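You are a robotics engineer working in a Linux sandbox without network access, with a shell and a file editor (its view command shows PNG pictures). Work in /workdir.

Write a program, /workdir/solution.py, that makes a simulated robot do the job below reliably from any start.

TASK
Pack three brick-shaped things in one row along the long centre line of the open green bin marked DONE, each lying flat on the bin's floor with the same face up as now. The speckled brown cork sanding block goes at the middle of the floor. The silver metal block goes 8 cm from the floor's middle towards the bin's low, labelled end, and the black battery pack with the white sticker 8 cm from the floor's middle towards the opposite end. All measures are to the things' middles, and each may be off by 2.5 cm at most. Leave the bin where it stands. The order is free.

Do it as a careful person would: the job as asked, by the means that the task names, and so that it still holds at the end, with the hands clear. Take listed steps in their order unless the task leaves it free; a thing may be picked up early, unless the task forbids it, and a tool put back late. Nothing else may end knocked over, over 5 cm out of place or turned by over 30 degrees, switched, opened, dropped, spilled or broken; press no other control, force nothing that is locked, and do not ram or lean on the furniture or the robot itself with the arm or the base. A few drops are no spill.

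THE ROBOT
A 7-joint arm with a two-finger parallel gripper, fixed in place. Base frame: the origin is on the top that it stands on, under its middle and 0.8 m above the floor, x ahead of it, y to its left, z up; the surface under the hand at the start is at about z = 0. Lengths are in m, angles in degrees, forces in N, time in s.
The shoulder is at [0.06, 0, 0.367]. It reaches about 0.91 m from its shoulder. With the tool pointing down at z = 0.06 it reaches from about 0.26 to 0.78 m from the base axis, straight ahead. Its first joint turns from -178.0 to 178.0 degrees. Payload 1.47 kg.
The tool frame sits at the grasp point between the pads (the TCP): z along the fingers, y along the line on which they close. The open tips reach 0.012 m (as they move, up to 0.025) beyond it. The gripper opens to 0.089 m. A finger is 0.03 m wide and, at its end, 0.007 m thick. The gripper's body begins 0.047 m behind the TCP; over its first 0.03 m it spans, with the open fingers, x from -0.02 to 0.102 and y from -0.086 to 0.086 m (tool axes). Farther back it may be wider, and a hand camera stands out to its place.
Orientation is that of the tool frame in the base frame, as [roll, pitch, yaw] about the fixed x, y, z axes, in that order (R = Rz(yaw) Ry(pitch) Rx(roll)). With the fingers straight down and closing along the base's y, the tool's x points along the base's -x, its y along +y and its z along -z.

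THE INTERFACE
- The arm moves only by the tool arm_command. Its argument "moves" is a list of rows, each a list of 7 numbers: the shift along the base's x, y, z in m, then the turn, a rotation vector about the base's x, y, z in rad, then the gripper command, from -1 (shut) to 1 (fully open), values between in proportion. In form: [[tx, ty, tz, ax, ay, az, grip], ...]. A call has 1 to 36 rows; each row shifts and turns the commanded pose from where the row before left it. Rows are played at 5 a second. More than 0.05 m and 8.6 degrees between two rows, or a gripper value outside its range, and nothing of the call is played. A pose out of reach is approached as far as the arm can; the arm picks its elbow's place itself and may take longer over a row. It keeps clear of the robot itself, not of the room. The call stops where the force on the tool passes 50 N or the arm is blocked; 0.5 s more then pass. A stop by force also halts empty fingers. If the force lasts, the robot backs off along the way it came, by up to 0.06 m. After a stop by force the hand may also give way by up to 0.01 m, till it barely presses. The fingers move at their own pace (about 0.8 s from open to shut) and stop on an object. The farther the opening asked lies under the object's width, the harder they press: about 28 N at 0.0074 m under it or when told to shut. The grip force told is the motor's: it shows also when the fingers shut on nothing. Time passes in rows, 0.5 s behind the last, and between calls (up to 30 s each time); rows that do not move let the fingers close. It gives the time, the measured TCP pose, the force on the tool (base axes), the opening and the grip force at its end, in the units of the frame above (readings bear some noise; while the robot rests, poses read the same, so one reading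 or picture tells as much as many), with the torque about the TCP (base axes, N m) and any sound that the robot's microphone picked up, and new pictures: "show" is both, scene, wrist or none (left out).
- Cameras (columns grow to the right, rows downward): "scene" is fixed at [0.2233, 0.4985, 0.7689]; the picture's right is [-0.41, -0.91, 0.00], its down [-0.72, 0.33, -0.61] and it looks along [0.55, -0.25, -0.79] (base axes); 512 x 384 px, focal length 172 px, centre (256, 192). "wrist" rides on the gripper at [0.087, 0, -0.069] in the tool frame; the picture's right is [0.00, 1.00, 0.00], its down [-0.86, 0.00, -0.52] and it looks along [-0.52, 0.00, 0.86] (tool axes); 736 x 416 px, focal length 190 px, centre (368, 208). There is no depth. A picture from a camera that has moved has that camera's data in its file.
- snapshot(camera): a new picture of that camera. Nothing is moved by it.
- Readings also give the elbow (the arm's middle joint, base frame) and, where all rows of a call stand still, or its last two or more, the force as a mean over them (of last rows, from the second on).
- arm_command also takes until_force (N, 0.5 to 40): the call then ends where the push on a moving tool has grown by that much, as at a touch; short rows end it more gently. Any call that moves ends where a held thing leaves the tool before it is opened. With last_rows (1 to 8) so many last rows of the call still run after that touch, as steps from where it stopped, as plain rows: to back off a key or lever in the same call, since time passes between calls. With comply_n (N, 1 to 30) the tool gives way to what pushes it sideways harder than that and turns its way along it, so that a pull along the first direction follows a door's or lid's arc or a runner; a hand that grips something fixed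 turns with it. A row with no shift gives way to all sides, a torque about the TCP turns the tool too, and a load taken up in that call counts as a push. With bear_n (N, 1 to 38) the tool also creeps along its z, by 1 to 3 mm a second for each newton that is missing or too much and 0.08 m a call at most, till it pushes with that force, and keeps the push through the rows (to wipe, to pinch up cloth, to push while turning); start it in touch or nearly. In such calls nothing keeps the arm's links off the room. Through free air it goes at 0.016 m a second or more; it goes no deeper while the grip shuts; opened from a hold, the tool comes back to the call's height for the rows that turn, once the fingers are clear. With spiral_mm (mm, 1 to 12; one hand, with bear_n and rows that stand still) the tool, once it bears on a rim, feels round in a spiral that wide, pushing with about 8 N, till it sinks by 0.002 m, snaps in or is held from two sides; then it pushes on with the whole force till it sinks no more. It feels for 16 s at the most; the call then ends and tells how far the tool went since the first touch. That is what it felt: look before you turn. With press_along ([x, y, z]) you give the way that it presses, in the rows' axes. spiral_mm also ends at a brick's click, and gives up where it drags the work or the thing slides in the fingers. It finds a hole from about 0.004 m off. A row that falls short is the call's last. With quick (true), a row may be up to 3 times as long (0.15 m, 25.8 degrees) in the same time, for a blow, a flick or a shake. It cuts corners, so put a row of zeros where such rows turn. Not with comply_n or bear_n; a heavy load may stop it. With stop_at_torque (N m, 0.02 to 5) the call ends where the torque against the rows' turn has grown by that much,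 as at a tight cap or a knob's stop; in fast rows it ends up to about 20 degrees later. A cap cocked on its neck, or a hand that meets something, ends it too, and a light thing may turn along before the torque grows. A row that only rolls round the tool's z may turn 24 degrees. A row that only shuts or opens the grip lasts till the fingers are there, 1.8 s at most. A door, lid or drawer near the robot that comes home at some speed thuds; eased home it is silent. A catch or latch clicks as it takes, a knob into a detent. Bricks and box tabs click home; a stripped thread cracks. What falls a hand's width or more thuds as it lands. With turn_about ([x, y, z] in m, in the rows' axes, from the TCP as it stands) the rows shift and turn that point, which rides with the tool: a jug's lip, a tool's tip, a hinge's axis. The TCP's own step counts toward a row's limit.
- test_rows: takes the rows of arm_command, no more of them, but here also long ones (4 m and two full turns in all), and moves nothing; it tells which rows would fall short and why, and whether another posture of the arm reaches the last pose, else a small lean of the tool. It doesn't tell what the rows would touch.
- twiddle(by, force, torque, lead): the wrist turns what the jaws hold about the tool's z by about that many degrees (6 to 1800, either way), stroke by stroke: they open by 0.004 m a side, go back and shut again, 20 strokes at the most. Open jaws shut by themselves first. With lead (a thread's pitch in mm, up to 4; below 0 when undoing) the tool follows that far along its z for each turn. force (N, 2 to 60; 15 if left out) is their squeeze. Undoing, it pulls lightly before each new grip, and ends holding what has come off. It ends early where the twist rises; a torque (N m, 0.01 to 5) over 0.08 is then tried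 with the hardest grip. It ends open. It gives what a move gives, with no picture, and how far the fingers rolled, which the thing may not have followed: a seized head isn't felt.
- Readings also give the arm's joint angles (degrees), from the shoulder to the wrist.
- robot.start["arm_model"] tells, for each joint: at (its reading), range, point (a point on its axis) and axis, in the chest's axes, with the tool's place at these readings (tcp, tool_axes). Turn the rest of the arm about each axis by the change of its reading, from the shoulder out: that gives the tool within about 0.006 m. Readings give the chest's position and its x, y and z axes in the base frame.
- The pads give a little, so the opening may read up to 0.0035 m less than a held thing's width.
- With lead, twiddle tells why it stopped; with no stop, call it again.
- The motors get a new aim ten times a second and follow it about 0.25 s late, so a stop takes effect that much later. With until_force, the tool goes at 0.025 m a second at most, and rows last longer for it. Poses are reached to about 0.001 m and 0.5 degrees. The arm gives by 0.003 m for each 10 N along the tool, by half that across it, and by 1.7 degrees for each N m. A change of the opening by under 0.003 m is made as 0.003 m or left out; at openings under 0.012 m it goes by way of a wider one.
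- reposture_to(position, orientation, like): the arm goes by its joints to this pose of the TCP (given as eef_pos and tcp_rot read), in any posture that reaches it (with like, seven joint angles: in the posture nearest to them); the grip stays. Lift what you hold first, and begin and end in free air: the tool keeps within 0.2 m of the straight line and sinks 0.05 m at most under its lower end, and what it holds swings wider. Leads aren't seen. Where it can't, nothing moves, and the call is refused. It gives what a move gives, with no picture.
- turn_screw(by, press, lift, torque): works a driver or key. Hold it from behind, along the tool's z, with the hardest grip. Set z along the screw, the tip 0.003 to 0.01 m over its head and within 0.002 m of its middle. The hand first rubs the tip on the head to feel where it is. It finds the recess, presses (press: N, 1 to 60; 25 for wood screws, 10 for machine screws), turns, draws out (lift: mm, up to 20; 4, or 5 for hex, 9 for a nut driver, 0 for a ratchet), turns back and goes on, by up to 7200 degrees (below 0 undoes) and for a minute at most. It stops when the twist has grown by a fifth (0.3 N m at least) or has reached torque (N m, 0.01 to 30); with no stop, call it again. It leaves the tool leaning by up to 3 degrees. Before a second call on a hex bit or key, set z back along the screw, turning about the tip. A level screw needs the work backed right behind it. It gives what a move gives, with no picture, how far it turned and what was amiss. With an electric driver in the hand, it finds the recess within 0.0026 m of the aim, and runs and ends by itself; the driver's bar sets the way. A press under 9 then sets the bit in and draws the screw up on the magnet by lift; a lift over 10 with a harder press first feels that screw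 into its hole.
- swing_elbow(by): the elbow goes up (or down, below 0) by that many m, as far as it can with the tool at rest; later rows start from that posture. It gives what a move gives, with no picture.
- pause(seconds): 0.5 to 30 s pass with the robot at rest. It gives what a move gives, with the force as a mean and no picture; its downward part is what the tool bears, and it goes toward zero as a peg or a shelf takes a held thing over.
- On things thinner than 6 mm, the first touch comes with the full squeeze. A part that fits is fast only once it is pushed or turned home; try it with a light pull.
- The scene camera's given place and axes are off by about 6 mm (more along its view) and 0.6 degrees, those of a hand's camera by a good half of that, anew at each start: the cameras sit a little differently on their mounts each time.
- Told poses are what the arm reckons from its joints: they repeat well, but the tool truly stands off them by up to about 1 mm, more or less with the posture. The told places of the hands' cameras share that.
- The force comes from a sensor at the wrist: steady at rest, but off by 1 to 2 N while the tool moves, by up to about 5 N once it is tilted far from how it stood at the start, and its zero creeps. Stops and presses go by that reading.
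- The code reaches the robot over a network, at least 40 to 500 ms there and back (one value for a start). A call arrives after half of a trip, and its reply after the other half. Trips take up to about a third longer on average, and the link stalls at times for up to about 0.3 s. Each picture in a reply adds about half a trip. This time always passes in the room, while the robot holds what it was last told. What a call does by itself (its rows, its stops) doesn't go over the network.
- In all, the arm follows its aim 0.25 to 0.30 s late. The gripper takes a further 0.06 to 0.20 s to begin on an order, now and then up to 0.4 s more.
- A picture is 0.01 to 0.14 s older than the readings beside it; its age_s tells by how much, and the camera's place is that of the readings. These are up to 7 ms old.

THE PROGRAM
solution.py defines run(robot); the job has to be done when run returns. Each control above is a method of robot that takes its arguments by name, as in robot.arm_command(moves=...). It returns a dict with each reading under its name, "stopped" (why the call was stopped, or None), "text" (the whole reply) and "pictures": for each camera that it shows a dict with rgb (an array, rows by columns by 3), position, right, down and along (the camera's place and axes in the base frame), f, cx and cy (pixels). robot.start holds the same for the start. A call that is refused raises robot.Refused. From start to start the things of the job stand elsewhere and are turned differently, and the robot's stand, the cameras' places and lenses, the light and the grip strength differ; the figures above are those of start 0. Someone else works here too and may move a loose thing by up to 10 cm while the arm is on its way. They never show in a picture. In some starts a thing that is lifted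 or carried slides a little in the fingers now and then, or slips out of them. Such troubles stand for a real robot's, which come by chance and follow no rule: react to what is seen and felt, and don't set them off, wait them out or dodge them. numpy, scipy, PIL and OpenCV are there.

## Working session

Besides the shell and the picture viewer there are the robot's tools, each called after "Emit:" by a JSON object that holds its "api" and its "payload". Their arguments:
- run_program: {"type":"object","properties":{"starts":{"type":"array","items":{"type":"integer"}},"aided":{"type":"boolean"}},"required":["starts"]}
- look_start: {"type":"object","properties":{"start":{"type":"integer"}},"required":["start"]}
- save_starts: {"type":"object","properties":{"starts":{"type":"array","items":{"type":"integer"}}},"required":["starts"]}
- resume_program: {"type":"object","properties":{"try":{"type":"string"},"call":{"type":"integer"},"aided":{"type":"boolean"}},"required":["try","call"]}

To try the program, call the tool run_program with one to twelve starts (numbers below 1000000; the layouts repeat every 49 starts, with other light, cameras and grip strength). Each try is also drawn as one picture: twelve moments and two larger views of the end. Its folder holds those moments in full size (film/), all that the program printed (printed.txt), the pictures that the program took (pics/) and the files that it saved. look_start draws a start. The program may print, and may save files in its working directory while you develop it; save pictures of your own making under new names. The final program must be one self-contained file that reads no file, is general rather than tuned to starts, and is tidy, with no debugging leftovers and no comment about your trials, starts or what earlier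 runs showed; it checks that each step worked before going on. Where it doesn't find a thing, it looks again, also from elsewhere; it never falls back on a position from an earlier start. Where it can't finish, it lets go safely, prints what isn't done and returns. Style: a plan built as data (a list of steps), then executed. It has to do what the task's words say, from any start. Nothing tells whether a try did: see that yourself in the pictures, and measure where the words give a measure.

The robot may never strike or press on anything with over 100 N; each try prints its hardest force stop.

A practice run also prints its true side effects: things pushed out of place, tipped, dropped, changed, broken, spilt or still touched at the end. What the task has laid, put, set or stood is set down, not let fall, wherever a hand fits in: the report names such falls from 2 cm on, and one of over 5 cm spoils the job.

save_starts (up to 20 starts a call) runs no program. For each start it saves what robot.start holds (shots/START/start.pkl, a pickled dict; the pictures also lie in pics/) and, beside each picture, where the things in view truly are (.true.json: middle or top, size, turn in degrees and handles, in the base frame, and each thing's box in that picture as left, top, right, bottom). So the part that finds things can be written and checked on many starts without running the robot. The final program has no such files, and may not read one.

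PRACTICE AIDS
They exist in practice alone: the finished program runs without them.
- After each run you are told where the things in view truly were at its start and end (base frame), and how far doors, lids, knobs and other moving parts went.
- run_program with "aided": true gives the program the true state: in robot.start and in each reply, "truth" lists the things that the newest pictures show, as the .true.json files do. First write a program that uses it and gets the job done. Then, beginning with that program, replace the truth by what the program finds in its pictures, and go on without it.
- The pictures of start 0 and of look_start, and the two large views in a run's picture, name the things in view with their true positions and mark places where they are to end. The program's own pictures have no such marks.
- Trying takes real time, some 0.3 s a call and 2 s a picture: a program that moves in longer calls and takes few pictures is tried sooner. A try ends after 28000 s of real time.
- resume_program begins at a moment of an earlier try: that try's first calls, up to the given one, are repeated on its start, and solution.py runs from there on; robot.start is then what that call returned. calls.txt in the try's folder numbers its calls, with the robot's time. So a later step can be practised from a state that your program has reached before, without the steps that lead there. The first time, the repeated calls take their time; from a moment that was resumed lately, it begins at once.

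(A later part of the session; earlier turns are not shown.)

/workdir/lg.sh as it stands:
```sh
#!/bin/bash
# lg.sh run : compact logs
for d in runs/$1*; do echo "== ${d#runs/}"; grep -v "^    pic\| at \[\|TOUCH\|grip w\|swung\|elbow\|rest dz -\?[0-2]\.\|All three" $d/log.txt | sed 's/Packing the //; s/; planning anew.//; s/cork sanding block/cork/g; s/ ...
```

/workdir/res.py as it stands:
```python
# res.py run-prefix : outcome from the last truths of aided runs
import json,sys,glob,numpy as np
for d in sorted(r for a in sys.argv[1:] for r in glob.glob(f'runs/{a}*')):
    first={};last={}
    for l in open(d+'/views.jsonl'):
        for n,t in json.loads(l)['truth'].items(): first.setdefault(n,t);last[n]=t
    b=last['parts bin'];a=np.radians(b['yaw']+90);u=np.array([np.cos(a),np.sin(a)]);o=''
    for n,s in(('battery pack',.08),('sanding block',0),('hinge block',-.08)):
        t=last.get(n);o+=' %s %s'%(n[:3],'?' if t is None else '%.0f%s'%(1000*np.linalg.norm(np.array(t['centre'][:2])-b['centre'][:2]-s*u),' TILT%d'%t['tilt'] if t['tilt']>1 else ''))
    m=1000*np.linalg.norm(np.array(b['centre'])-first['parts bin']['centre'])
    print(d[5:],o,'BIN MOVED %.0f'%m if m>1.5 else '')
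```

Emit:
{"api": "run_program", "payload": {"starts": [83,84,85,86,87,88,89,90,91,94,96,97], "aided": true}}

```text
start 83: the program ran to its end; ended at 202 s after 105 calls; force stops 0; side effects: none; picture: runs/021_start83/film.png
truly, at the start (base frame, m): sanding block middle [0.268, -0.09, 0.015], turned -135.0 degrees; riveted parts bin top [0.39, -0.289, 0.004], turned 150.0 degrees; hinge block middle [0.107, -0.259, 0.011], turned 135.0 degrees; battery pack middle [0.595, -0.631, 0.023], turned 14.0 degrees; parts bin middle [0.39, -0.289, 0.045], turned 150.0 degrees; air cell middle [0.585, -0.022, 0.017]; air cell middle [0.444, 0.119, 0.017]; air cell middle [0.727, -0.163, 0.017]
truly, at the end (base frame, m): sanding block middle [0.392, -0.287, 0.019], turned -30.0 degrees; riveted parts bin top [0.39, -0.289, 0.004], turned 150.0 degrees; hinge block middle [0.433, -0.216, 0.015], turned 150.0 degrees; battery pack middle [0.349, -0.362, 0.027], turned 60.0 degrees; parts bin middle [0.39, -0.289, 0.045], turned 150.0 degrees
truly, parts that move: upholstery bench first drawer slides from 0 (shut) to 331 (open) mm: 11 at the start, 11 to 11 on the way, 11 at the end; upholstery bench second drawer slides from 0 (shut) to 331 (open) mm: 0 at the start, 0 to 0 on the way, 0 at the end

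start 84: the program ran to its end; ended at 244 s after 145 calls; force stops 0; side effects: none; picture: runs/021_start84/film.png
truly, at the start (base frame, m): sanding block middle [0.619, 0.13, 0.015], turned 90.0 degrees; riveted parts bin top [0.317, 0.197, 0.004], turned 157.0 degrees; hinge block middle [0.648, 0.362, 0.011], turned 0.0 degrees; battery pack middle [-0.005, 0.247, 0.023], turned -151.0 degrees; parts bin middle [0.317, 0.197, 0.045], turned 157.0 degrees; upholstery bench first drawer middle [0.47, 0.213, -0.124], slid to 0.011 (shut 0.0, open 0.331)
truly, at the end (base frame, m): sanding block middle [0.317, 0.201, 0.019], turned 157.0 degrees; riveted parts bin top [0.317, 0.197, 0.004], turned 157.0 degrees; hinge block middle [0.35, 0.275, 0.015], turned -23.0 degrees; battery pack middle [0.286, 0.118, 0.027], turned -113.0 degrees; parts bin middle [0.317, 0.197, 0.045], turned 157.0 degrees
truly, parts that move: upholstery bench first drawer slides from 0 (shut) to 331 (open) mm: 11 at the start, 11 to 11 on the way, 11 at the end

start 85: the program ran to its end; ended at 340 s after 202 calls; force stops 0; side effects: none; picture: runs/021_start85/film.png
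truly, at the start (base frame, m): sanding block middle [0.062, -0.205, 0.015], turned -135.0 degrees; riveted parts bin top [0.309, -0.387, 0.004], turned 11.0 degrees; hinge block middle [0.049, -0.328, 0.011], turned 135.0 degrees; battery pack middle [0.481, -0.704, 0.023], turned -53.0 degrees; parts bin middle [0.309, -0.387, 0.045], turned 11.0 degrees
truly, at the end (base frame, m): sanding block middle [0.308, -0.387, 0.019], turned 11.0 degrees; riveted parts bin top [0.309, -0.387, 0.004], turned 11.0 degrees; hinge block middle [0.326, -0.47, 0.015], turned 11.0 degrees; battery pack middle [0.281, -0.301, 0.027], turned 104.0 degrees; parts bin middle [0.309, -0.387, 0.045], turned 11.0 degrees; air cell middle [0.444, -0.163, 0.017]; air cell middle [0.585, -0.305, 0.017]; air cell middle [0.303, -0.022, 0.017]

start 86: the program ran to its end; ended at 209 s after 115 calls; force stops 0; side effects: none; picture: runs/021_start86/film.png
truly, at the start (base frame, m): sanding block middle [0.545, -0.018, 0.015], turned 90.0 degrees; riveted parts bin top [0.34, 0.205, 0.004], turned -26.0 degrees; hinge block middle [0.662, 0.234, 0.011], turned 0.0 degrees; battery pack middle [0.014, 0.306, 0.023], turned 79.0 degrees; parts bin middle [0.34, 0.205, 0.045], turned -26.0 degrees
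truly, at the end (base frame, m): sanding block middle [0.338, 0.201, 0.019], turned -26.0 degrees; riveted parts bin top [0.34, 0.205, 0.004], turned -26.0 degrees; hinge block middle [0.305, 0.128, 0.015], turned 154.0 degrees; battery pack middle [0.378, 0.282, 0.027], turned 65.0 degrees; parts bin middle [0.34, 0.205, 0.045], turned -26.0 degrees; upholstery bench first drawer middle [0.47, 0.213, -0.124], slid to 0.011 (shut 0.0, open 0.331); air cell middle [0.37, -0.198, 0.017]; air cell middle [0.171, -0.198, 0.017]
truly, parts that move: upholstery bench first drawer slides from 0 (shut) to 331 (open) mm: 11 at the start, 11 to 11 on the way, 11 at the end; upholstery bench second drawer slides from 0 (shut) to 331 (open) mm: 0 at the start, 0 to 0 on the way, 0 at the end

start 87: the program ran to its end; ended at 191 s after 105 calls; force stops 0; side effects: none; picture: runs/021_start87/film.png
truly, at the start (base frame, m): sanding block middle [0.089, -0.629, 0.015], turned 0.0 degrees; riveted parts bin top [0.187, -0.392, 0.004], turned -5.0 degrees; hinge block middle [0.147, -0.816, 0.011], turned -90.0 degrees; battery pack middle [0.214, -0.105, 0.023], turned -115.0 degrees; parts bin middle [0.187, -0.392, 0.045], turned -5.0 degrees
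truly, at the end (base frame, m): sanding block middle [0.186, -0.399, 0.019], turned -5.0 degrees; riveted parts bin top [0.187, -0.392, 0.004], turned -5.0 degrees; hinge block middle [0.181, -0.478, 0.015], turned -4.0 degrees; battery pack middle [0.192, -0.306, 0.027], turned 84.0 degrees; parts bin middle [0.187, -0.392, 0.045], turned -5.0 degrees; upholstery bench first drawer middle [0.213, -0.47, -0.124], slid to 0.011 (shut 0.0, open 0.331); air cell middle [-0.198, -0.37, 0.017]
truly, parts that move: upholstery bench first drawer slides from 0 (shut) to 331 (open) mm: 11 at the start, 11 to 11 on the way, 11 at the end

start 88: the program ran to its end; ended at 173 s after 90 calls; force stops 0; side effects: none; picture: runs/021_start88/film.png
truly, at the start (base frame, m): sanding block middle [0.076, -0.729, 0.015], turned 0.0 degrees; riveted parts bin top [0.068, -0.314, 0.004], turned -71.0 degrees; hinge block middle [0.348, -0.662, 0.011], turned -90.0 degrees; battery pack middle [0.216, 0.086, 0.023], turned 73.0 degrees; parts bin middle [0.068, -0.314, 0.045], turned -71.0 degrees
truly, at the end (base frame, m): sanding block middle [0.069, -0.315, 0.019], turned 109.0 degrees; riveted parts bin top [0.068, -0.314, 0.004], turned -71.0 degrees; hinge block middle [-0.014, -0.342, 0.015], turned 109.0 degrees; battery pack middle [0.151, -0.287, 0.027], turned 19.0 degrees; parts bin middle [0.068, -0.314, 0.045], turned -71.0 degrees; air cell middle [-0.198, -0.37, 0.017]; air cell middle [-0.198, -0.17, 0.017]; air cell middle [-0.198, -0.57, 0.017]
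truly, parts that move: upholstery bench first drawer slides from 0 (shut) to 331 (open) mm: 11 at the start, 11 to 11 on the way, 11 at the end

start 89: the program ran to its end; ended at 158 s after 82 calls; force stops 0; side effects: none; picture: runs/021_start89/film.png
truly, at the start (base frame, m): sanding block middle [0.221, -0.685, 0.015], turned 0.0 degrees; riveted parts bin top [0.103, -0.297, 0.004], turned -100.0 degrees; hinge block middle [0.334, -0.555, 0.011], turned -90.0 degrees; battery pack middle [0.32, -0.166, 0.023], turned 136.0 degrees; parts bin middle [0.103, -0.297, 0.045], turned -100.0 degrees; air cell middle [-0.198, -0.37, 0.017]; air cell middle [-0.198, -0.17, 0.017]; air cell middle [-0.198, -0.57, 0.017]
truly, at the end (base frame, m): sanding block middle [0.098, -0.295, 0.019], turned -100.0 degrees; riveted parts bin top [0.103, -0.297, 0.004], turned -100.0 degrees; hinge block middle [0.018, -0.281, 0.015], turned -100.0 degrees; battery pack middle [0.185, -0.31, 0.027], turned -10.0 degrees; parts bin middle [0.103, -0.297, 0.045], turned -100.0 degrees; air cell middle [-0.198, -0.37, 0.017]; air cell middle [-0.198, -0.17, 0.017]; upholstery bench first drawer middle [0.213, -0.47, -0.124], slid to 0.011 (shut 0.0, open 0.331); air cell middle [-0.198, -0.57, 0.017]
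truly, parts that move: upholstery bench first drawer slides from 0 (shut) to 331 (open) mm: 11 at the start, 11 to 11 on the way, 11 at the end

start 90: the program ran to its end; ended at 354 s after 217 calls; force stops 0; side effects: sander tipped; riveted bin was pushed out of place; sander was dropped, not set down; sanding block was let fall 10 cm into its place; picture: runs/021_start90/film.png
truly, at the start (base frame, m): sanding block middle [0.592, 0.048, 0.015], turned 90.0 degrees; riveted parts bin top [0.319, 0.214, 0.004], turned 87.0 degrees; hinge block middle [0.776, 0.191, 0.011], turned 0.0 degrees; battery pack middle [0.356, 0.374, 0.023], turned -8.0 degrees; air cell middle [0.42, -0.148, 0.017]; air cell middle [0.62, -0.148, 0.017]; air cell middle [0.221, -0.148, 0.017]
truly, at the end (base frame, m): sanding block middle [0.465, 0.204, 0.035], turned 78.0 degrees; riveted parts bin top [0.369, 0.226, 0.004], turned 84.0 degrees; hinge block middle [0.776, 0.191, 0.011], turned 0.0 degrees; battery pack middle [0.275, 0.235, 0.027], turned -6.0 degrees; parts bin middle [0.369, 0.226, 0.045], turned 84.0 degrees; air cell middle [0.42, -0.148, 0.017]; air cell middle [0.221, -0.148, 0.017]; upholstery bench first drawer middle [0.52, 0.263, -0.124], slid to 0.011 (shut 0.0, open 0.331)
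truly, parts that move: upholstery bench first drawer slides from 0 (shut) to 331 (open) mm: 11 at the start, 11 to 11 on the way, 11 at the end
Not done: the cork sanding block isn't in its place, the silver block isn't in its place.

start 91: the program ran to its end; ended at 365 s after 218 calls; force stops 0; side effects: none; picture: runs/021_start91/film.png
truly, at the start (base frame, m): sanding block middle [0.58, -0.2, 0.015], turned 90.0 degrees; riveted parts bin top [0.298, -0.13, 0.004], turned 90.0 degrees; hinge block middle [0.611, -0.086, 0.011], turned 0.0 degrees; battery pack middle [0.293, 0.142, 0.023], turned 160.0 degrees; parts bin middle [0.298, -0.13, 0.045], turned 90.0 degrees
truly, at the end (base frame, m): sanding block middle [0.302, -0.13, 0.019], turned 90.0 degrees; riveted parts bin top [0.298, -0.13, 0.004], turned 90.0 degrees; hinge block middle [0.384, -0.132, 0.015], turned -90.0 degrees; battery pack middle [0.214, -0.13, 0.027], turned 180.0 degrees; parts bin middle [0.298, -0.13, 0.045], turned 90.0 degrees; air cell middle [0.37, -0.398, 0.017]; air cell middle [0.171, -0.398, 0.017]; upholstery bench first drawer middle [0.47, 0.013, -0.124], slid to 0.011 (shut 0.0, open 0.331); air cell middle [0.57, -0.398, 0.017]
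truly, parts that move: upholstery bench first drawer slides from 0 (shut) to 331 (open) mm: 11 at the start, 11 to 11 on the way, 11 at the end

start 94: the program ran to its end; ended at 137 s after 82 calls; force stops 0; side effects: none; picture: runs/021_start94/film.png
truly, at the start (base frame, m): sanding block middle [0.513, -0.351, 0.015], turned 45.0 degrees; riveted parts bin top [0.352, -0.201, 0.004], turned 149.0 degrees; hinge block middle [0.523, -0.094, 0.011], turned -45.0 degrees; battery pack middle [0.271, 0.06, 0.023], turned 6.0 degrees; air cell middle [0.122, -0.402, 0.017]; air cell middle [0.263, -0.543, 0.017]; parts bin middle [0.352, -0.201, 0.045], turned 149.0 degrees; air cell middle [-0.02, -0.261, 0.017]; air cell middle [0.405, -0.685, 0.017]
truly, at the end (base frame, m): sanding block middle [0.354, -0.197, 0.019], turned -30.0 degrees; riveted parts bin top [0.352, -0.201, 0.004], turned 149.0 degrees; hinge block middle [0.395, -0.127, 0.015], turned -30.0 degrees; battery pack middle [0.31, -0.271, 0.027], turned 60.0 degrees; parts bin middle [0.352, -0.201, 0.045], turned 149.0 degrees; air cell middle [0.122, -0.402, 0.017]; upholstery bench first drawer middle [0.483, -0.182, -0.124], slid to 0.011 (shut 0.0, open 0.331); air cell middle [0.263, -0.543, 0.017]
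truly, parts that move: upholstery bench first drawer slides from 0 (shut) to 331 (open) mm: 11 at the start, 11 to 11 on the way, 11 at the end

start 96: the program ran to its end; ended at 188 s after 106 calls; force stops 0; side effects: none; picture: runs/021_start96/film.png
truly, at the start (base frame, m): sanding block middle [0.216, -0.121, 0.015], turned -90.0 degrees; hinge block middle [0.121, -0.153, 0.011], turned 180.0 degrees; battery pack middle [0.591, -0.247, 0.023], turned -70.0 degrees
truly, at the end (base frame, m): sanding block middle [0.586, -0.03, 0.019], turned -128.0 degrees; riveted parts bin top [0.583, -0.027, 0.004], turned 52.0 degrees; hinge block middle [0.651, -0.078, 0.015], turned 52.0 degrees; battery pack middle [0.516, 0.024, 0.027], turned -37.0 degrees; parts bin middle [0.583, -0.027, 0.045], turned 52.0 degrees; air cell middle [0.43, 0.198, 0.017]; air cell middle [0.629, 0.198, 0.017]; air cell middle [0.23, 0.198, 0.017]
truly, parts that move: upholstery bench first drawer slides from 0 (shut) to 331 (open) mm: 11 at the start, 11 to 11 on the way, 11 at the end

start 97: the program ran to its end; ended at 195 s after 112 calls; force stops 0; side effects: none; picture: runs/021_start97/film.png
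truly, at the start (base frame, m): sanding block middle [0.029, -0.682, 0.015], turned 0.0 degrees; riveted parts bin top [0.098, -0.389, 0.004], turned -63.0 degrees; hinge block middle [0.126, -0.654, 0.011], turned -90.0 degrees; battery pack middle [0.164, -0.133, 0.023], turned -12.0 degrees; parts bin middle [0.098, -0.389, 0.045], turned -63.0 degrees
truly, at the end (base frame, m): sanding block middle [0.093, -0.392, 0.019], turned 117.0 degrees; riveted parts bin top [0.098, -0.389, 0.004], turned -63.0 degrees; hinge block middle [0.023, -0.428, 0.015], turned -64.0 degrees; battery pack middle [0.174, -0.351, 0.027], turned -153.0 degrees; parts bin middle [0.098, -0.389, 0.045], turned -63.0 degrees
```

```bash
cd /workdir && python res.py 021 && ./lg.sh 021 | grep -v "err 0\|PLAN.* pick\|tumbled\|deliver\|rest dz\|left the tool"
```

```text
021_start83  bat 4 san 3 hin 5 
021_start84  bat 5 san 4 hin 5 
021_start85  bat 15 san 1 hin 5 
021_start86  bat 6 san 4 hin 5 
021_start87  bat 7 san 7 hin 6 
021_start88  bat 7 san 1 hin 7 
021_start89  bat 3 san 5 hin 7 
021_start90  bat 14 san 98 TILT90 hin 329 BIN MOVED 51
021_start91  bat 4 san 4 hin 6 
021_start94  bat 2 san 4 hin 6 
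021_start96  bat 4 san 4 hin 5 
021_start97  bat 5 san 6 hin 5 
== 021_start83
t19 PLAN batter 5.2 drag [-49.38 0.82 0.04 36.91 -16.65 -20.88] move [-0.075 0.13 ] 0
== 021_start84
t14 PLAN batter 8.7 drag [105.67 0.27 0.04 -19.5 -4.55 12.64] move [0.045 0.078] 0
silver: the silver slipped out of the fingers
silver: the silver slipped out of the fingers
== 021_start85
cork: the cork didn't come to rest where it should
cork: the cork slipped out of the fingers
 test_rows: would fall short: row 3, 4, 5, 6, 7, 8, 9, 10, 11, 12, 13, 14, 15 (row 3: the arm is stretched; short by 0.03 m and 0.
cork: there is no way to that pose
 test_rows: would fall short: row 13 (row 13: joint 6 at its end (1 is at the shoulder); short by 0.011 m and 0.0 degrees; another
cork: there is no way to that pose
 test_rows: would fall short: row 12, 13 (row 12: the arm is stretched; short by 0.02 m and 7.0 degrees; another posture of the ar
cork: there is no way to that pose
silver: the silver slipped out of the fingers
silver: the silver slipped out of the fingers
== 021_start86
battery: the battery isn't where it was
t32 PLAN batter 8.9 drag [106.15 0.24 0.03 -28.28 10.46 -18.65] move [0. 0.09] 0
== 021_start87
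t112 PLAN silver 4.9 drag [-83.87 0.81 0.03 39.84 -3.95 -4.72] move [0. 0.15] 0
== 021_start88
== 021_start89
== 021_start90
t16 PLAN batter 4.5 drag [51.62 0.48 0.04 0. 0. 31.02] move [0.15 0. ] 0
cork: the cork slipped out of the fingers
t126 PLAN cork s 7.6 push [32.9 0.34 0.03 -0. -0. -1.38] move [0.032 0.012] -12
cork: the arm fell short
cork: the arm fell short
 test_rows: would fall short: row 20, 21 (row 20: joint 1, 7 at its end (1 is at the shoulder); short by 0.01 m and 5.0 degrees; a
cork: the cork slipped out of the fingers
t196 PLAN cork s 0.0 err inf 
cork: the cork slipped out of the fingers
cork: the cork slipped out of the fingers
t287 PLAN cork s inf err inf 
t316 PLAN cork s inf err inf 
t340 PLAN cork s inf err inf 
Not done: the cork isn't in its place, the silver isn't in its place.
== 021_start91
battery: the battery isn't where it was
battery: the battery slipped out of the fingers
battery: the battery slipped out of the fingers
battery: the battery slipped out of the fingers
battery: the battery slipped out of the fingers
battery: the battery slipped out of the fingers
battery: the battery slipped out of the fingers
== 021_start94
== 021_start96
battery: stopped in row 2: the force on the tool changed by as much as was asked; the commanded pose now lies on the row's line, a
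== 021_start97
battery: the battery isn't where it was
t30 PLAN batter 6.2 drag [-27.03 0.11 0.04 -29.46 -5.97 10.43] move [ 0.13 -0.075] 0
```

```bash
cd /workdir && sed -n '/^t[0-9]* PLAN batter 0.0/,$p' runs/021_start90/log.txt | sed 's/| sil.*//; s/  */ /g' | cut -c1-170 | head -120
```

```text
t85 PLAN batter 0.0 err 0.0028 
 t91 at [ 5.55 0.49 0.15 15. 0. 0. ] dq [ 17. 1. -15. -0. 16. 1. -12.]
 pic9 W | bin d5 s0.86 e(-2,0)0 | bat d4 s0.76 e(-1,-1,-1)0 | cor d3 s0.96 e(-1,0,0)0 
t92 PLAN cork s 0.7 pick [ 4.92 0.53 0.03 0.8 9.97 85.41]
 t97 at [ 3.62 0.53 0.1 0.57 9.98 86.73] dq [-1. 0. 2. -0. 2. -0. -3.]
 pic10 W | bin d5 s0.86 e(-2,0)0 | bat d4 s0.76 e(-1,-1,-1)0 | cor d3 s0.96 e(-1,0,0)0 
 grip w 0.0621 of 0.062 28.0 F [0.4, 0.4, 0.8]
t105 PLAN cork s 0.5 deliver [-5. 0.] yaw -90 face 0 over
 pic11 W | bin d5 s0.86 e(-2,0)0 | bat d4 s0.76 e(-1,-1,-1)0 | cor d3 s0.96 e(-1,1,12)0 
 stop: stopped in row 19: the held thing left the tool; t [0.3611, 0.2179, 0.0794] F [0.2, 0.6, 0.3] w 0.0476
Packing the cork sanding block: the cork sanding block slipped out of the fingers; planning anew.
 t117 at [35.77 0.33 0.15 15. 0.1 27.36] dq [-14. -0. 19. -1. 19. 1. -13.]
 pic12 W | bin d4 s0.89 e(-2,-1)0 | bat d4 s0.77 e(-2,-2,-1)0 | cor d3 s0.95 e(-1,-0,0)0 
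 t125 at [ 32.06 0.4 0.16 -0. 0. -81.67] dq [-34. 1. 33. -0. -6. 0. 5.]
 pic13 W | bin d4 s0.78 e(-2,1)0 | bat d4 s0.77 e(-2,-2,-1)0 | cor d3 s0.93 e(-2,1,0)-0 
 tumbled fit cor d3 s0.89 face 0 tilt 0 e [-1. 0. 0.] true tilt 0
t126 PLAN cork s 7.6 push [32.9 0.34 0.03 -0. -0. -1.38] move [0.032 0.012] -12
 t134 at [32.9 0.34 0.1 -0. -0. -1.38] dq [-33. 1. 30. -0. -14. 1. 10.]
 pic14 W | bin d4 s0.78 e(-2,1)0 | bat d4 s0.75 e(-2,-1,-1)-1 | cor d3 s0.96 e(-1,0,0)0 
 t147 swung
 t148 at [30.61 0.39 0.15 15. 0. 0. ] dq [-7. 0. 6. -0. -1. -0. 1.]
 pic15 W | bin d5 s0.79 e(-2,-2)0 | bat d8 s0.71 e(-2,-1,-1)0 | cor d3 s0.93 e(-1,-0,0)0 
 t155 at [31.08 0.36 0.14 30. 0.37 81.64] dq [-4. 0. 3. -0. -0. -0. 0.]
 pic16 W | bin d7 s0.73 e(-4,-2)0 | bat d3 s0.84 e(-2,-1,-1)-0 | cor d3 s0.93 e(0,-0,0)1 
 tumbled fit cor d4 s0.86 face 0 tilt 0 e [-0. -0. 0.] true tilt 0
t156 PLAN cork s 1.5 pick [31.49 0.43 0.04 4.96 8.69 60.12]
 t161 at [30.06 0.42 0.1 4.74 8.81 61.56] dq [ 115. -51. -122. -3. -64. 7. 46.]
 pic17 W | bin d5 s0.80 e(-2,-2)0 | bat d3 s0.84 e(-2,-1,-1)-0 | cor d3 s0.92 e(-0,-0,0)0 
 grip w 0.0673 of 0.062 27.9 F [3.5, 1.9, 4.1]
Packing the cork sanding block: the arm fell short; planning anew.
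t174 PLAN cork s 0.1 deliver [ 0. -0.] yaw -90 face 0 over
 pic18 W | bin d5 s0.80 e(4,17)-3 TILT15 | bat d14 s0.48 e(-11,-12,-10)-8 TILT15 | cor d3 s0.92 e(-2,-1,-1)3 
 elbow 0.16 -> 0.06 in 2.0s, tool moved 0.2 dq [ 142. -35. -145. 0. -24. -2. 17.]
Packing the cork sanding block: the arm fell short; planning anew.
t179 PLAN cork s 0.4 deliver [-5. 0.] yaw 90 face 0 over
 pic19 W | bin d5 s0.80 e(63,8)-1 TILT9 | bat d14 s0.48 e(67,-23,-5)-6 TILT9 | cor d3 s0.92 e(-3,-3,-1)0 TILT3 
 elbow 0.08 -> 0.08 in 1.3s, tool moved 0.1 dq [ 136. -36. -150. 0. -68. -4. 51.]
 test_rows: would fall short: row 20, 21 (row 20: joint 1, 7 at its end (1 is at the shoulder); short by 0.01 m and 5.0 degrees; another posture of the arm reaches the la
Packing the cork sanding block: the cork sanding block slipped out of the fingers; planning anew.
 t189 at [35.73 0.34 0.15 15. 0.09 27.35] dq [-9. -0. 12. -0. 12. 0. -8.]
 pic20 W | bin d14 s0.82 e(-35,2)-180 | bat d3 s0.78 e(-1,-1,-1)1 | cor d8 s0.57 e(15,2,-16)-0 TILT90 
 t195 at [31.43 0.47 0.16 0. -0. -0. ] dq [-13. 0. 13. -0. -6. 0. 4.]
 pic21 W | bin d14 s0.82 e(-35,2)-180 | bat d3 s0.78 e(-1,-1,-1)1 | cor d8 s0.57 e(15,2,-16)-0 TILT90 
 tumbled fit cor d6 s0.76 face 3 tilt 90 e [-1. -1. 0.] true tilt 90
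t196 PLAN cork s 0.0 err inf 
 t201 at [45.25 0.32 0.24 14.94 -1.4 48.77] dq [-10. -1. 13. -0. 13. 0. -9.]
 pic22 W | bin d5 s0.92 e(-2,-1)0 | bat d4 s0.86 e(-0,-2,-1)0 | cor d5 s0.92 e(-0,-1,0)1 TILT90 
 t206 at [31.86 0.42 0.17 15. 0.08 27.28] dq [-16. 0. 16. -0. -2. -0. 1.]
 pic23 W | bin d4 s0.88 e(-1,-2)0 | bat d4 s0.86 e(-0,-2,-1)0 | cor d14 s0.47 e(12,-18,-16)1 TILT90 
 t214 at [ 27.78 0.56 0.19 -29.99 -0.88 -79.47] dq [ 1. -0. -2. 0. 2. -0. -1.]
 pic24 W | bin d4 s0.88 e(-1,-2)0 | bat d4 s0.86 e(-0,-2,-1)0 | cor d14 s0.58 e(-23,-0,-16)1 TILT90 
 tumbled fit cor d4 s0.91 face 2 tilt 90 e [-2. -0. 0.] true tilt 90
t215 PLAN cork s 11.1 pick [31.23 0.45 0.07 20.98 28.68 51.37]
 t223 at [26.76 0.43 0.12 18.61 30.19 56.2 ] dq [-35. 4. 37. -2. 3. -8. -8.]
 pic25 W | bin d5 s0.83 e(-1,-2)0 | bat d4 s0.75 e(-1,-2,-1)-0 | cor d4 s0.96 e(-2,-0,0)1 TILT90 
 grip w 0.0299 of 0.030 27.8 F [-0.1, 0.3, 0.3]
t232 PLAN cork s 10.0 deliver [-246. 179.] yaw -177 face 4 over
 stop: stopped in row 4: the held thing left the tool; th [0.4773, 0.209, 0.161] F [-0.3, 0.3, -0.3] w 0.0148
Packing the cork sanding block: the cork sanding block slipped out of the fingers; planning anew.
 t239 swung
 t241 at [26.55 0.43 0.15 15. 0.07 27.28] dq [-2. 0. 2. -0. -1. 0. 1.]
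 pic26 W | bin d5 s0.83 e(-1,-1)0 | bat d4 s0.70 e(-1,-2,-1)1 | cor d50 s0.00 e(39,8,-16)8 TILT90 
 t251 at [ 27.43 0.44 0.15 15. -0.15 -108.57] dq [ 8. 0. -7. 0. 4. -0. -3.]
 pic27 W | bin d5 s0.85 e(-1,-1)1 | bat d5 s0.68 e(-1,-2,-1)-0 | cor d50 s0.00 e(39,8,-16)8 TILT90 
 tumbled fit cor d5 s0.89 face 3 tilt 90 e [-2. -1. 0.] true tilt 90
t252 PLAN cork s 11.4 pick [27.26 0.42 0.07 24.73 25.6 43.17]
 t261 at [22.9 0.4 0.12 22.74 27.35 47.63] dq [ -3. 1. 4. -4. 15. 1. -17.]
 pic28 W | bin d5 s0.86 e(-1,-1)1 | bat d4 s0.75 e(-1,-2,-1)-0 | cor d4 s0.96 e(-2,-0,0)0 TILT90 
 grip w 0.0299 of 0.030 28.4 F [0.1, 0.0, 0.1]
t269 PLAN cork s 10.0 deliver [-233. 170.] yaw -8 face 4 over
 elbow 0.09 -> 0.09 in 1.3s, tool moved 0.4 dq [ 14. -14. 6. -1. 155. 60. -128.]
 stop: stopped in row 5: the held thing left the tool; th [0.4919, 0.2414, 0.1647] F [-0.1, 0.1, 0.0] w 0.0145
Packing the cork sanding block: the cork sanding block slipped out of the fingers; planning anew.
 t278 at [29.75 0.43 0.14 30. -0. 0. ] dq [ 24. 2. -17. -23. 150. 23. -141.]
 pic29 W | bin d5 s0.86 e(-1,-1)1 | bat d4 s0.75 e(-1,-2,-1)-0 | cor d50 s0.00 e(29,44,-16)1 TILT90 
 t285 swung
 t286 at [ 38.68 0.47 0.2 11.65 -22.06 17.69] dq [ 4. 0. -5. -1. -6. -0. 7.]
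 pic30 W | bin d5 s0.86 e(-1,-1)1 | bat d4 s0.75 e(-1,-2,-1)-0 | cor d50 s0.00 e(29,44,-16)1 TILT90 
 tumbled fit cor d5 s0.82 face 2 tilt 90 e [-1. -0. 0.] true tilt 90
t287 PLAN cork s inf err inf 
 t294 at [14.57 0.7 0.11 15. 0.15 27.57] dq [-5. 0. 6. -0. -9. 0. 5.]
 pic31 W | bin d5 s0.86 e(-1,-1)1 | bat d4 s0.75 e(-1,-2,-1)-0 | cor d5 s0.82 e(-1,-0,0)1 TILT90 
t295 PLAN silver inf err 0.3282 
 t301 at [27.03 0.35 0.24 11.57 22.11 63.53] dq [-38. -4. 38. -3. 20. 10. -16.]
 pic32 W | bin d4 s0.94 e(-1,-0)0 | bat d5 s0.81 e(-1,-1,-1)1 | cor d5 s0.92 e(0,1,0)0 TILT90 
 t307 swung
 t308 at [26.78 0.41 0.17 15. 0. 0. ] dq [-10. 0. 10. 0. -0. -0. 0.]
 pic33 W | bin d5 s0.86 e(-1,-1)0 | bat d5 s0.81 e(-1,-1,-1)1 | cor d14 s0.00 e(0,1,0)0 TILT90 
 t315 at [ 27.42 0.42 0.17 15. -0.17 -81.62] dq [-8. 0. 8. -0. -0. -0. 0.]
 pic34 W | bin d5 s0.88 e(-1,-1)1 | bat d5 s0.81 e(-1,-1,-1)1 | cor d14 s0.00 e(0,1,0)0 TILT90 
 tumbled fit cor d5 s0.90 face 3 tilt 90 e [-2. 1. 0.] true tilt 90
t316 PLAN cork s inf err inf 
 t322 at [ 15.56 0.7 0.11 15. -0.15 -27.57] dq [ -6. 0. 8. -0. -11. 1. 6.]
 pic35 W | bin d5 s0.88 e(-1,-1)1 | bat d5 s0.81 e(-1,-1,-1)1 | cor d5 s0.90 e(-2,1,0)1 TILT90 
t323 PLAN silver inf err 0.3281 
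 t329 at [ 45.3 0.35 0.24 11.57 -22.1 -63.53] dq [-10. -0. 8. -0. -1. -2. 2.]
 pic36 W | bin d5 s0.94 e(-2,-0)0 | bat d4 s0.82 e(-2,-1,-1)0 | cor d5 s0.94 e(-1,1,0)1 TILT90 
 t334 at [ 27.18 0.41 0.17 15. -0.08 -27.29] dq [ 21. 0. -21. -0. 1. 0. -0.]
 pic37 W | bin d5 s0.94 e(-2,-0)0 | bat d5 s0.78 e(-2,-1,-1)0 | cor d14 s0.00 e(-1,1,0)1 TILT90 
 t338 swung
 t340 at [ 26.43 0.49 0.17 -15. -0.12 54.44] dq [ 0. -0. -0. 0. 0. -0. -0.]
 pic38 W | bin d4 s0.82 e(-2,-1)0 | bat d6 s0.67 e(-2,-2,-1)0 | cor d14 s0.00 e(-1,1,0)1 TILT90 
 tumbled fit cor d5 s0.93 face 3 tilt 90 e [-2. 0. 0.] true tilt 90
t340 PLAN cork s inf err inf 
 t346 at [14.4 0.7 0.11 15. 0.15 27.57] dq [ 5. 0. -6. -0. 8. 0. -5.]
 pic39 W | bin d4 s0.82 e(-2,-1)0 | bat d6 s0.67 e(-2,-2,-1)0 | cor d5 s0.93 e(-2,0,0)1 TILT90 
t347 PLAN silver inf err 0.3288 
 t353 at [27.04 0.34 0.24 11.56 22.11 63.56] dq [-11. -0. 13. -1. 9. 3. -9.]
 pic40 W | bin d4 s0.94 e(-2,-1)0 | bat d4 s0.81 e(-1,-1,-1)1 | cor d5 s0.92 e(-0,0,0)1 TILT90 
Not done: the cork sanding block isn't in its place, the silver block isn't in its place.
```

View /workdir/runs/021_start90/film.png

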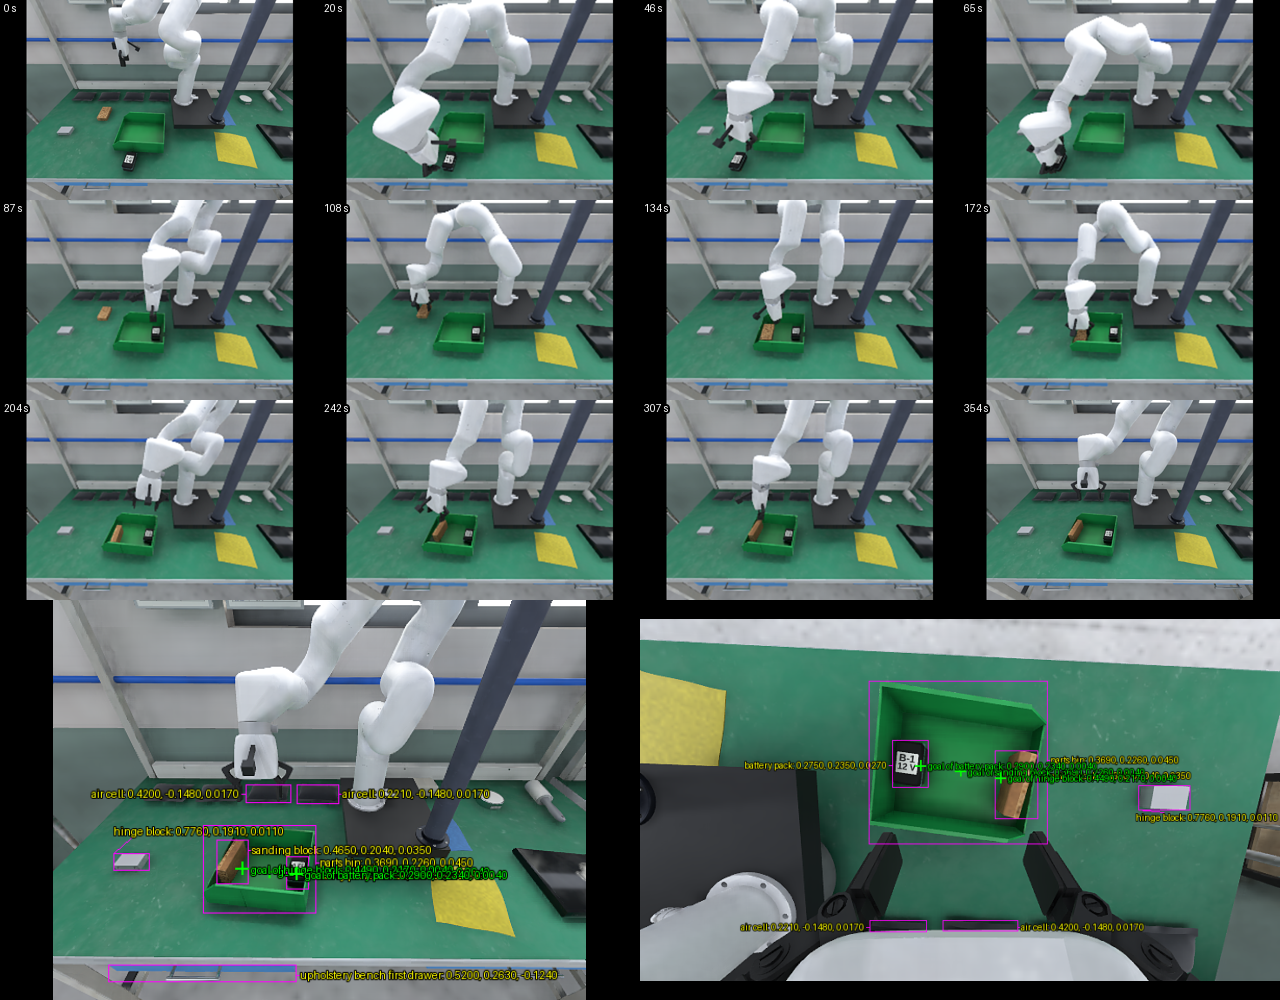

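```bash
cd /workdir && grep -h "grip w" runs/01[56]*/log.txt runs/02[01]*/log.txt | awk '{printf "%.0f\n", ($3-$5)*1000}' | sort -n | uniq -c | tr '\n' ';'; echo; grep -h "rest dz" runs/01[56]*/log.txt runs/02[01]*/log.txt | awk '{printf "%.0f\n", $3}' | sort -n | uniq -c | tr '\n' ';'; echo; sed -n '/^t[0-9]* PLAN batter 0.0/,$p' runs/021_start85/log.txt | grep -v "^    pic" | sed 's/  */ /g' | cut -c1-150 | sed -n 3,42p; grep -B3 -A3 "force on the tool" runs/021_start96/log.txt | sed 's/  */ /g' | cut -c1-170
```

```text
     66 -0;    113 0;      6 1;     17 2;      1 3;      4 4;      1 5;      1 7;
      3 -1;     19 -0;     65 0;      7 1;      3 2;      9 3;      8 4;      3 5;      5 6;      4 7;      1 10;      1 12;      1 16;      1 24;      1 28;
t64 PLAN cork s 1.0 pick [-94.05 0.22 0.03 -7.56 6.56 -40.71]
 t75 at [-96.03 0.23 0.1 -7.78 6.3 -38.74] dq [ 23. -0. -23. 0. -1. -1. 0.]
 grip w 0.0621 of 0.062 28.0 F [-0.2, 0.3, 1.2]
t84 PLAN cork s 0.2 deliver [0. 0.] yaw -90 face 0 over
 t94 at [ -60.17 0.45 0.07 3.18 9.17 -108.65] dq [ 2. 0. -0. -1. 10. 1. -9.]
 stop: stopped in row 4: TOUCH [0.2843, -0.3911, 0.0591] F [0.4, 0.0, -0.3] w 0.0621
Packing the cork sanding block: the cork sanding block didn't come to rest where it should; planning anew.
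t96 PLAN cork s 0.0 deliver [-59. 216.] yaw -90 face 0 over
 stop: stopped in row 9: the held thing left the tool; th [0.2798, -0.5652, 0.1196] F [0.6, 0.2, -0.4] w 0.0473
Packing the cork sanding block: the cork sanding block slipped out of the fingers; planning anew.
 t107 at [-66.25 0.61 0.15 -0. 0. -27.2 ] dq [ 1. 0. -1. -0. 1. 0. -1.]
 t112 at [-61.95 0.42 0.15 15. 0. -0. ] dq [-3. 0. 3. 0. -1. -0. 1.]
 tumbled fit cor d4 s0.88 face 1 tilt 180 e [-1. 1. 0.] true tilt 180
t113 PLAN cork s 13.2 pick [-61.09 0.46 0.04 0.23 -35.6 -99.48]
 t120 at [ -56.05 0.46 0.1 -3.37 -35.47 -105.67] dq [ 4. 0. -5. -1. -3. -1. 6.]
 grip w 0.0640 of 0.062 28.1 F [-0.4, -0.9, -0.3]
t129 PLAN cork s 10.2 deliver [-69. 231.] yaw 96 face 5 over
 t134 at [-88.5 0.5 0.09 -9.96 54.49 -72.88] dq [-23. 5. 29. 1. -18. -11. 4.]
 stop: stopped in row 13: TOUCH [0.0725, -0.5035, 0.0633] F [1.9, 2.7, 0.1] w 0.064
 rest dz 0.5
 t144 swung
 t145 at [-86. 0.47 0.25 15. 0. -0. ] dq [-3. 0. 3. 0. 1. -0. -0.]
 t150 at [-86.31 0.4 0.15 45. 0.22 27.22] dq [ 7. 0. -7. -0. -2. -0. 3.]
 tumbled fit cor d6 s0.95 face 4 tilt 90 e [-1. 1. 0.] true tilt 90
t152 PLAN cork s 9.0 pick [-84.86 0.5 0.11 14.65 -53.64 -72.01]
 t158 at [-78.25 0.49 0.15 5.61 -54.81 -83.15] dq [ 6. 31. -5. -41. 185. -144. -179.]
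 grip w 0.0621 of 0.062 27.7 F [-0.8, -1.1, -1.3]
t166 PLAN cork s 7.2 deliver [-5. 0.] yaw -0 face 0 over
 elbow 0.16 -> 0.16 in 1.8s, tool moved 0.0 dq [ 7. 31. -5. -40. 186. -139. -178.]
 test_rows: would fall short: row 3, 4, 5, 6, 7, 8, 9, 10, 11, 12, 13, 14, 15 (row 3: the arm is stretched; short by 0.03 m and 0.0 degrees; another p
Packing the cork sanding block: there is no way to that pose; planning anew.
t170 PLAN cork s 0.0 deliver [-55. 240.] yaw -85 face 0 over
 elbow 0.16 -> 0.16 in 1.3s, tool moved 0.1 dq [ 7. 31. -5. -40. 186. -139. -178.]
 test_rows: would fall short: row 13 (row 13: joint 6 at its end (1 is at the shoulder); short by 0.011 m and 0.0 degrees; another posture of the arm 
Packing the cork sanding block: there is no way to that pose; planning anew.
t172 PLAN cork s 0.0 deliver [-113. 201.] yaw -85 face 0 over
 elbow 0.16 -> 0.16 in 1.3s, tool moved 0.0 dq [ 7. 31. -5. -40. 186. -139. -178.]
 test_rows: would fall short: row 12, 13 (row 12: the arm is stretched; short by 0.02 m and 7.0 degrees; another posture of the arm reaches the last p
Packing the cork sanding block: there is no way to that pose; planning anew.
t173 PLAN cork s 0.0 deliver [-55. 240.] yaw -115 face 0 over
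 t22 at [-24.97 0.59 0.11 -0. 0. -44.94] dq [-13. 1. 14. -0. -14. 1. 9.]
 pic3 W | bin d4 s0.93 e(1,0)0 | bat d3 s0.85 e(-1,0,-1)0 | cor d6 s0.95 e(1,-1,0)-0 | sil d9 s0.81 e(1,-2,0)2
 stop: stopped in row 2: TOUCH [0.5906, -0.2462, 0.0571] F [-0.5, 0.2, 1.6] w 0.0887
Packing the battery pack: stopped in row 2: the force on the tool changed by as much as was asked; the commanded pose now lies on the row's line, as far along as the tool
 t32 at [-24.24 0.54 0.13 15. -0.18 -27.67] dq [-16. 1. 14. -1. -21. 1. 15.]
 pic4 W | bin d5 s0.65 e(-0,-1)0 | bat d3 s0.96 e(-1,0,-1)-0 | cor d6 s0.95 e(1,-1,0)-0 | sil d9 s0.81 e(1,-2,0)2
t33 PLAN batter 0.8 pick [-31.54 0.53 0.04 -0. -0. -38.76]
```

```bash
cd /workdir && for f in runs/01[56]*/log.txt runs/02[01]*/log.txt; do awk -v f=$f '/PLAN/{p=$0} /grip w/{if(($3-$5)*1000>2.4) print f, p, "|", $0}' $f; done | sed 's/  */ /g; s/runs.//; s/.log.txt//' | cut -c1-170; cat dv.py | head -20
```

```text
015_start15 t189 PLAN cork s 7.0 drag [-83.91 0.8 0.03 34.37 26.31 50.09] move [-0.075 0.13 ] 0 | grip w 0.0688 of 0.062 27.9 F [0.9, 0.4, 0.0]
015_start44 t131 PLAN cork s 10.0 drag [-33.58 0.8 0.03 34.59 25.99 49.58] move [-0.13 0.075] 30 | grip w 0.0655 of 0.062 23.3 F [0.2, -0.4, 0.3]
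016_start59 t65 PLAN cork s 7.7 drag [-5.24 0.77 0.03 16.01 -8.25 97.71] move [-0.09 0. ] 0 | grip w 0.0660 of 0.062 28.0 F [-1.0, 0.7, 0.9]
020_start80 t76 PLAN cork s 7.3 drag [ 12.21 0.77 0.04 19.57 15.57 -107.53] move [-0.075 -0.13 ] -30 | grip w 0.0664 of 0.062 27.6 F [0.1, -0.4, 1.0]
020_start81 t145 PLAN cork s 7.3 drag [-104.55 0.27 0.04 -14.02 -5.4 110.64] move [-0.02 -0.035] 0 | grip w 0.0656 of 0.062 28.3 F [0.1, -0.2, 2.1]
021_start85 t15 PLAN batter 8.3 pick [ -59.29 0.81 0.04 34.27 10.33 -175.13] | grip w 0.0780 of 0.075 28.1 F [1.0, 2.0, 1.0]
021_start90 t156 PLAN cork s 1.5 pick [31.49 0.43 0.04 4.96 8.69 60.12] | grip w 0.0673 of 0.062 27.9 F [3.5, 1.9, 4.1]
# dev: load the program's code and run pictures
import sys,time,glob,json,re
from common import load,truth,pic
exec(''.join(open(f'src/{n}.py').read() for n in('a_head','b_vision','c_room','d_motion','e_world','f_plans')))
np.set_printoptions(suppress=True,precision=3,linewidth=200)
names={'cork sanding block':('sanding block',0),'silver block':('hinge block',0),'battery pack':('battery pack',90),'bin':('parts bin',90)}
def wrist_files(run): return sorted((f[:-4] for f in glob.glob(f'runs/{run}/pics/*_wrist.png')),key=lambda f:int(f.split('/')[-1].split('_')[0]))
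def tool_of(c):
    y=c['right'];a=np.radians(31.15);z=c['along']*np.cos(a)-c['down']*np.sin(a);x=np.cross(y,z)
    t=np.eye(4);t[:3,:3]=np.stack([x,y,z],1);t[:3,3]=c['position']-t[:3,:3]@[.0866,0,-.0685];return t
def wview(f,w=.089,m=(0,0,0)):
    c=pic(f);v=View(c,(tool_of(c),w));v.correct(np.array(m)/1000);v.rgb=c['rgb'];return v
def overlay(v,th,pose,col=(255,0,255),im=None,k=2):
    if im is None: im=cv2.resize(v.rgb[:,:,::-1],None,fx=k,fy=k,interpolation=cv2.INTER_CUBIC)
    for o in th.outlines:
        P=placed(pose,o.points);e=v.eye-P
        c=(dot(turned(pose,o.first),e)>0)!=(dot(turned(pose,o.second),e)>0)
        for p in v.project(P[c]): cv2.circle(im,tuple(((p+.5)*k*16-8).astype(int)),24,col,-1,cv2.LINE_AA,4)
    return im
def views_of(run):
```

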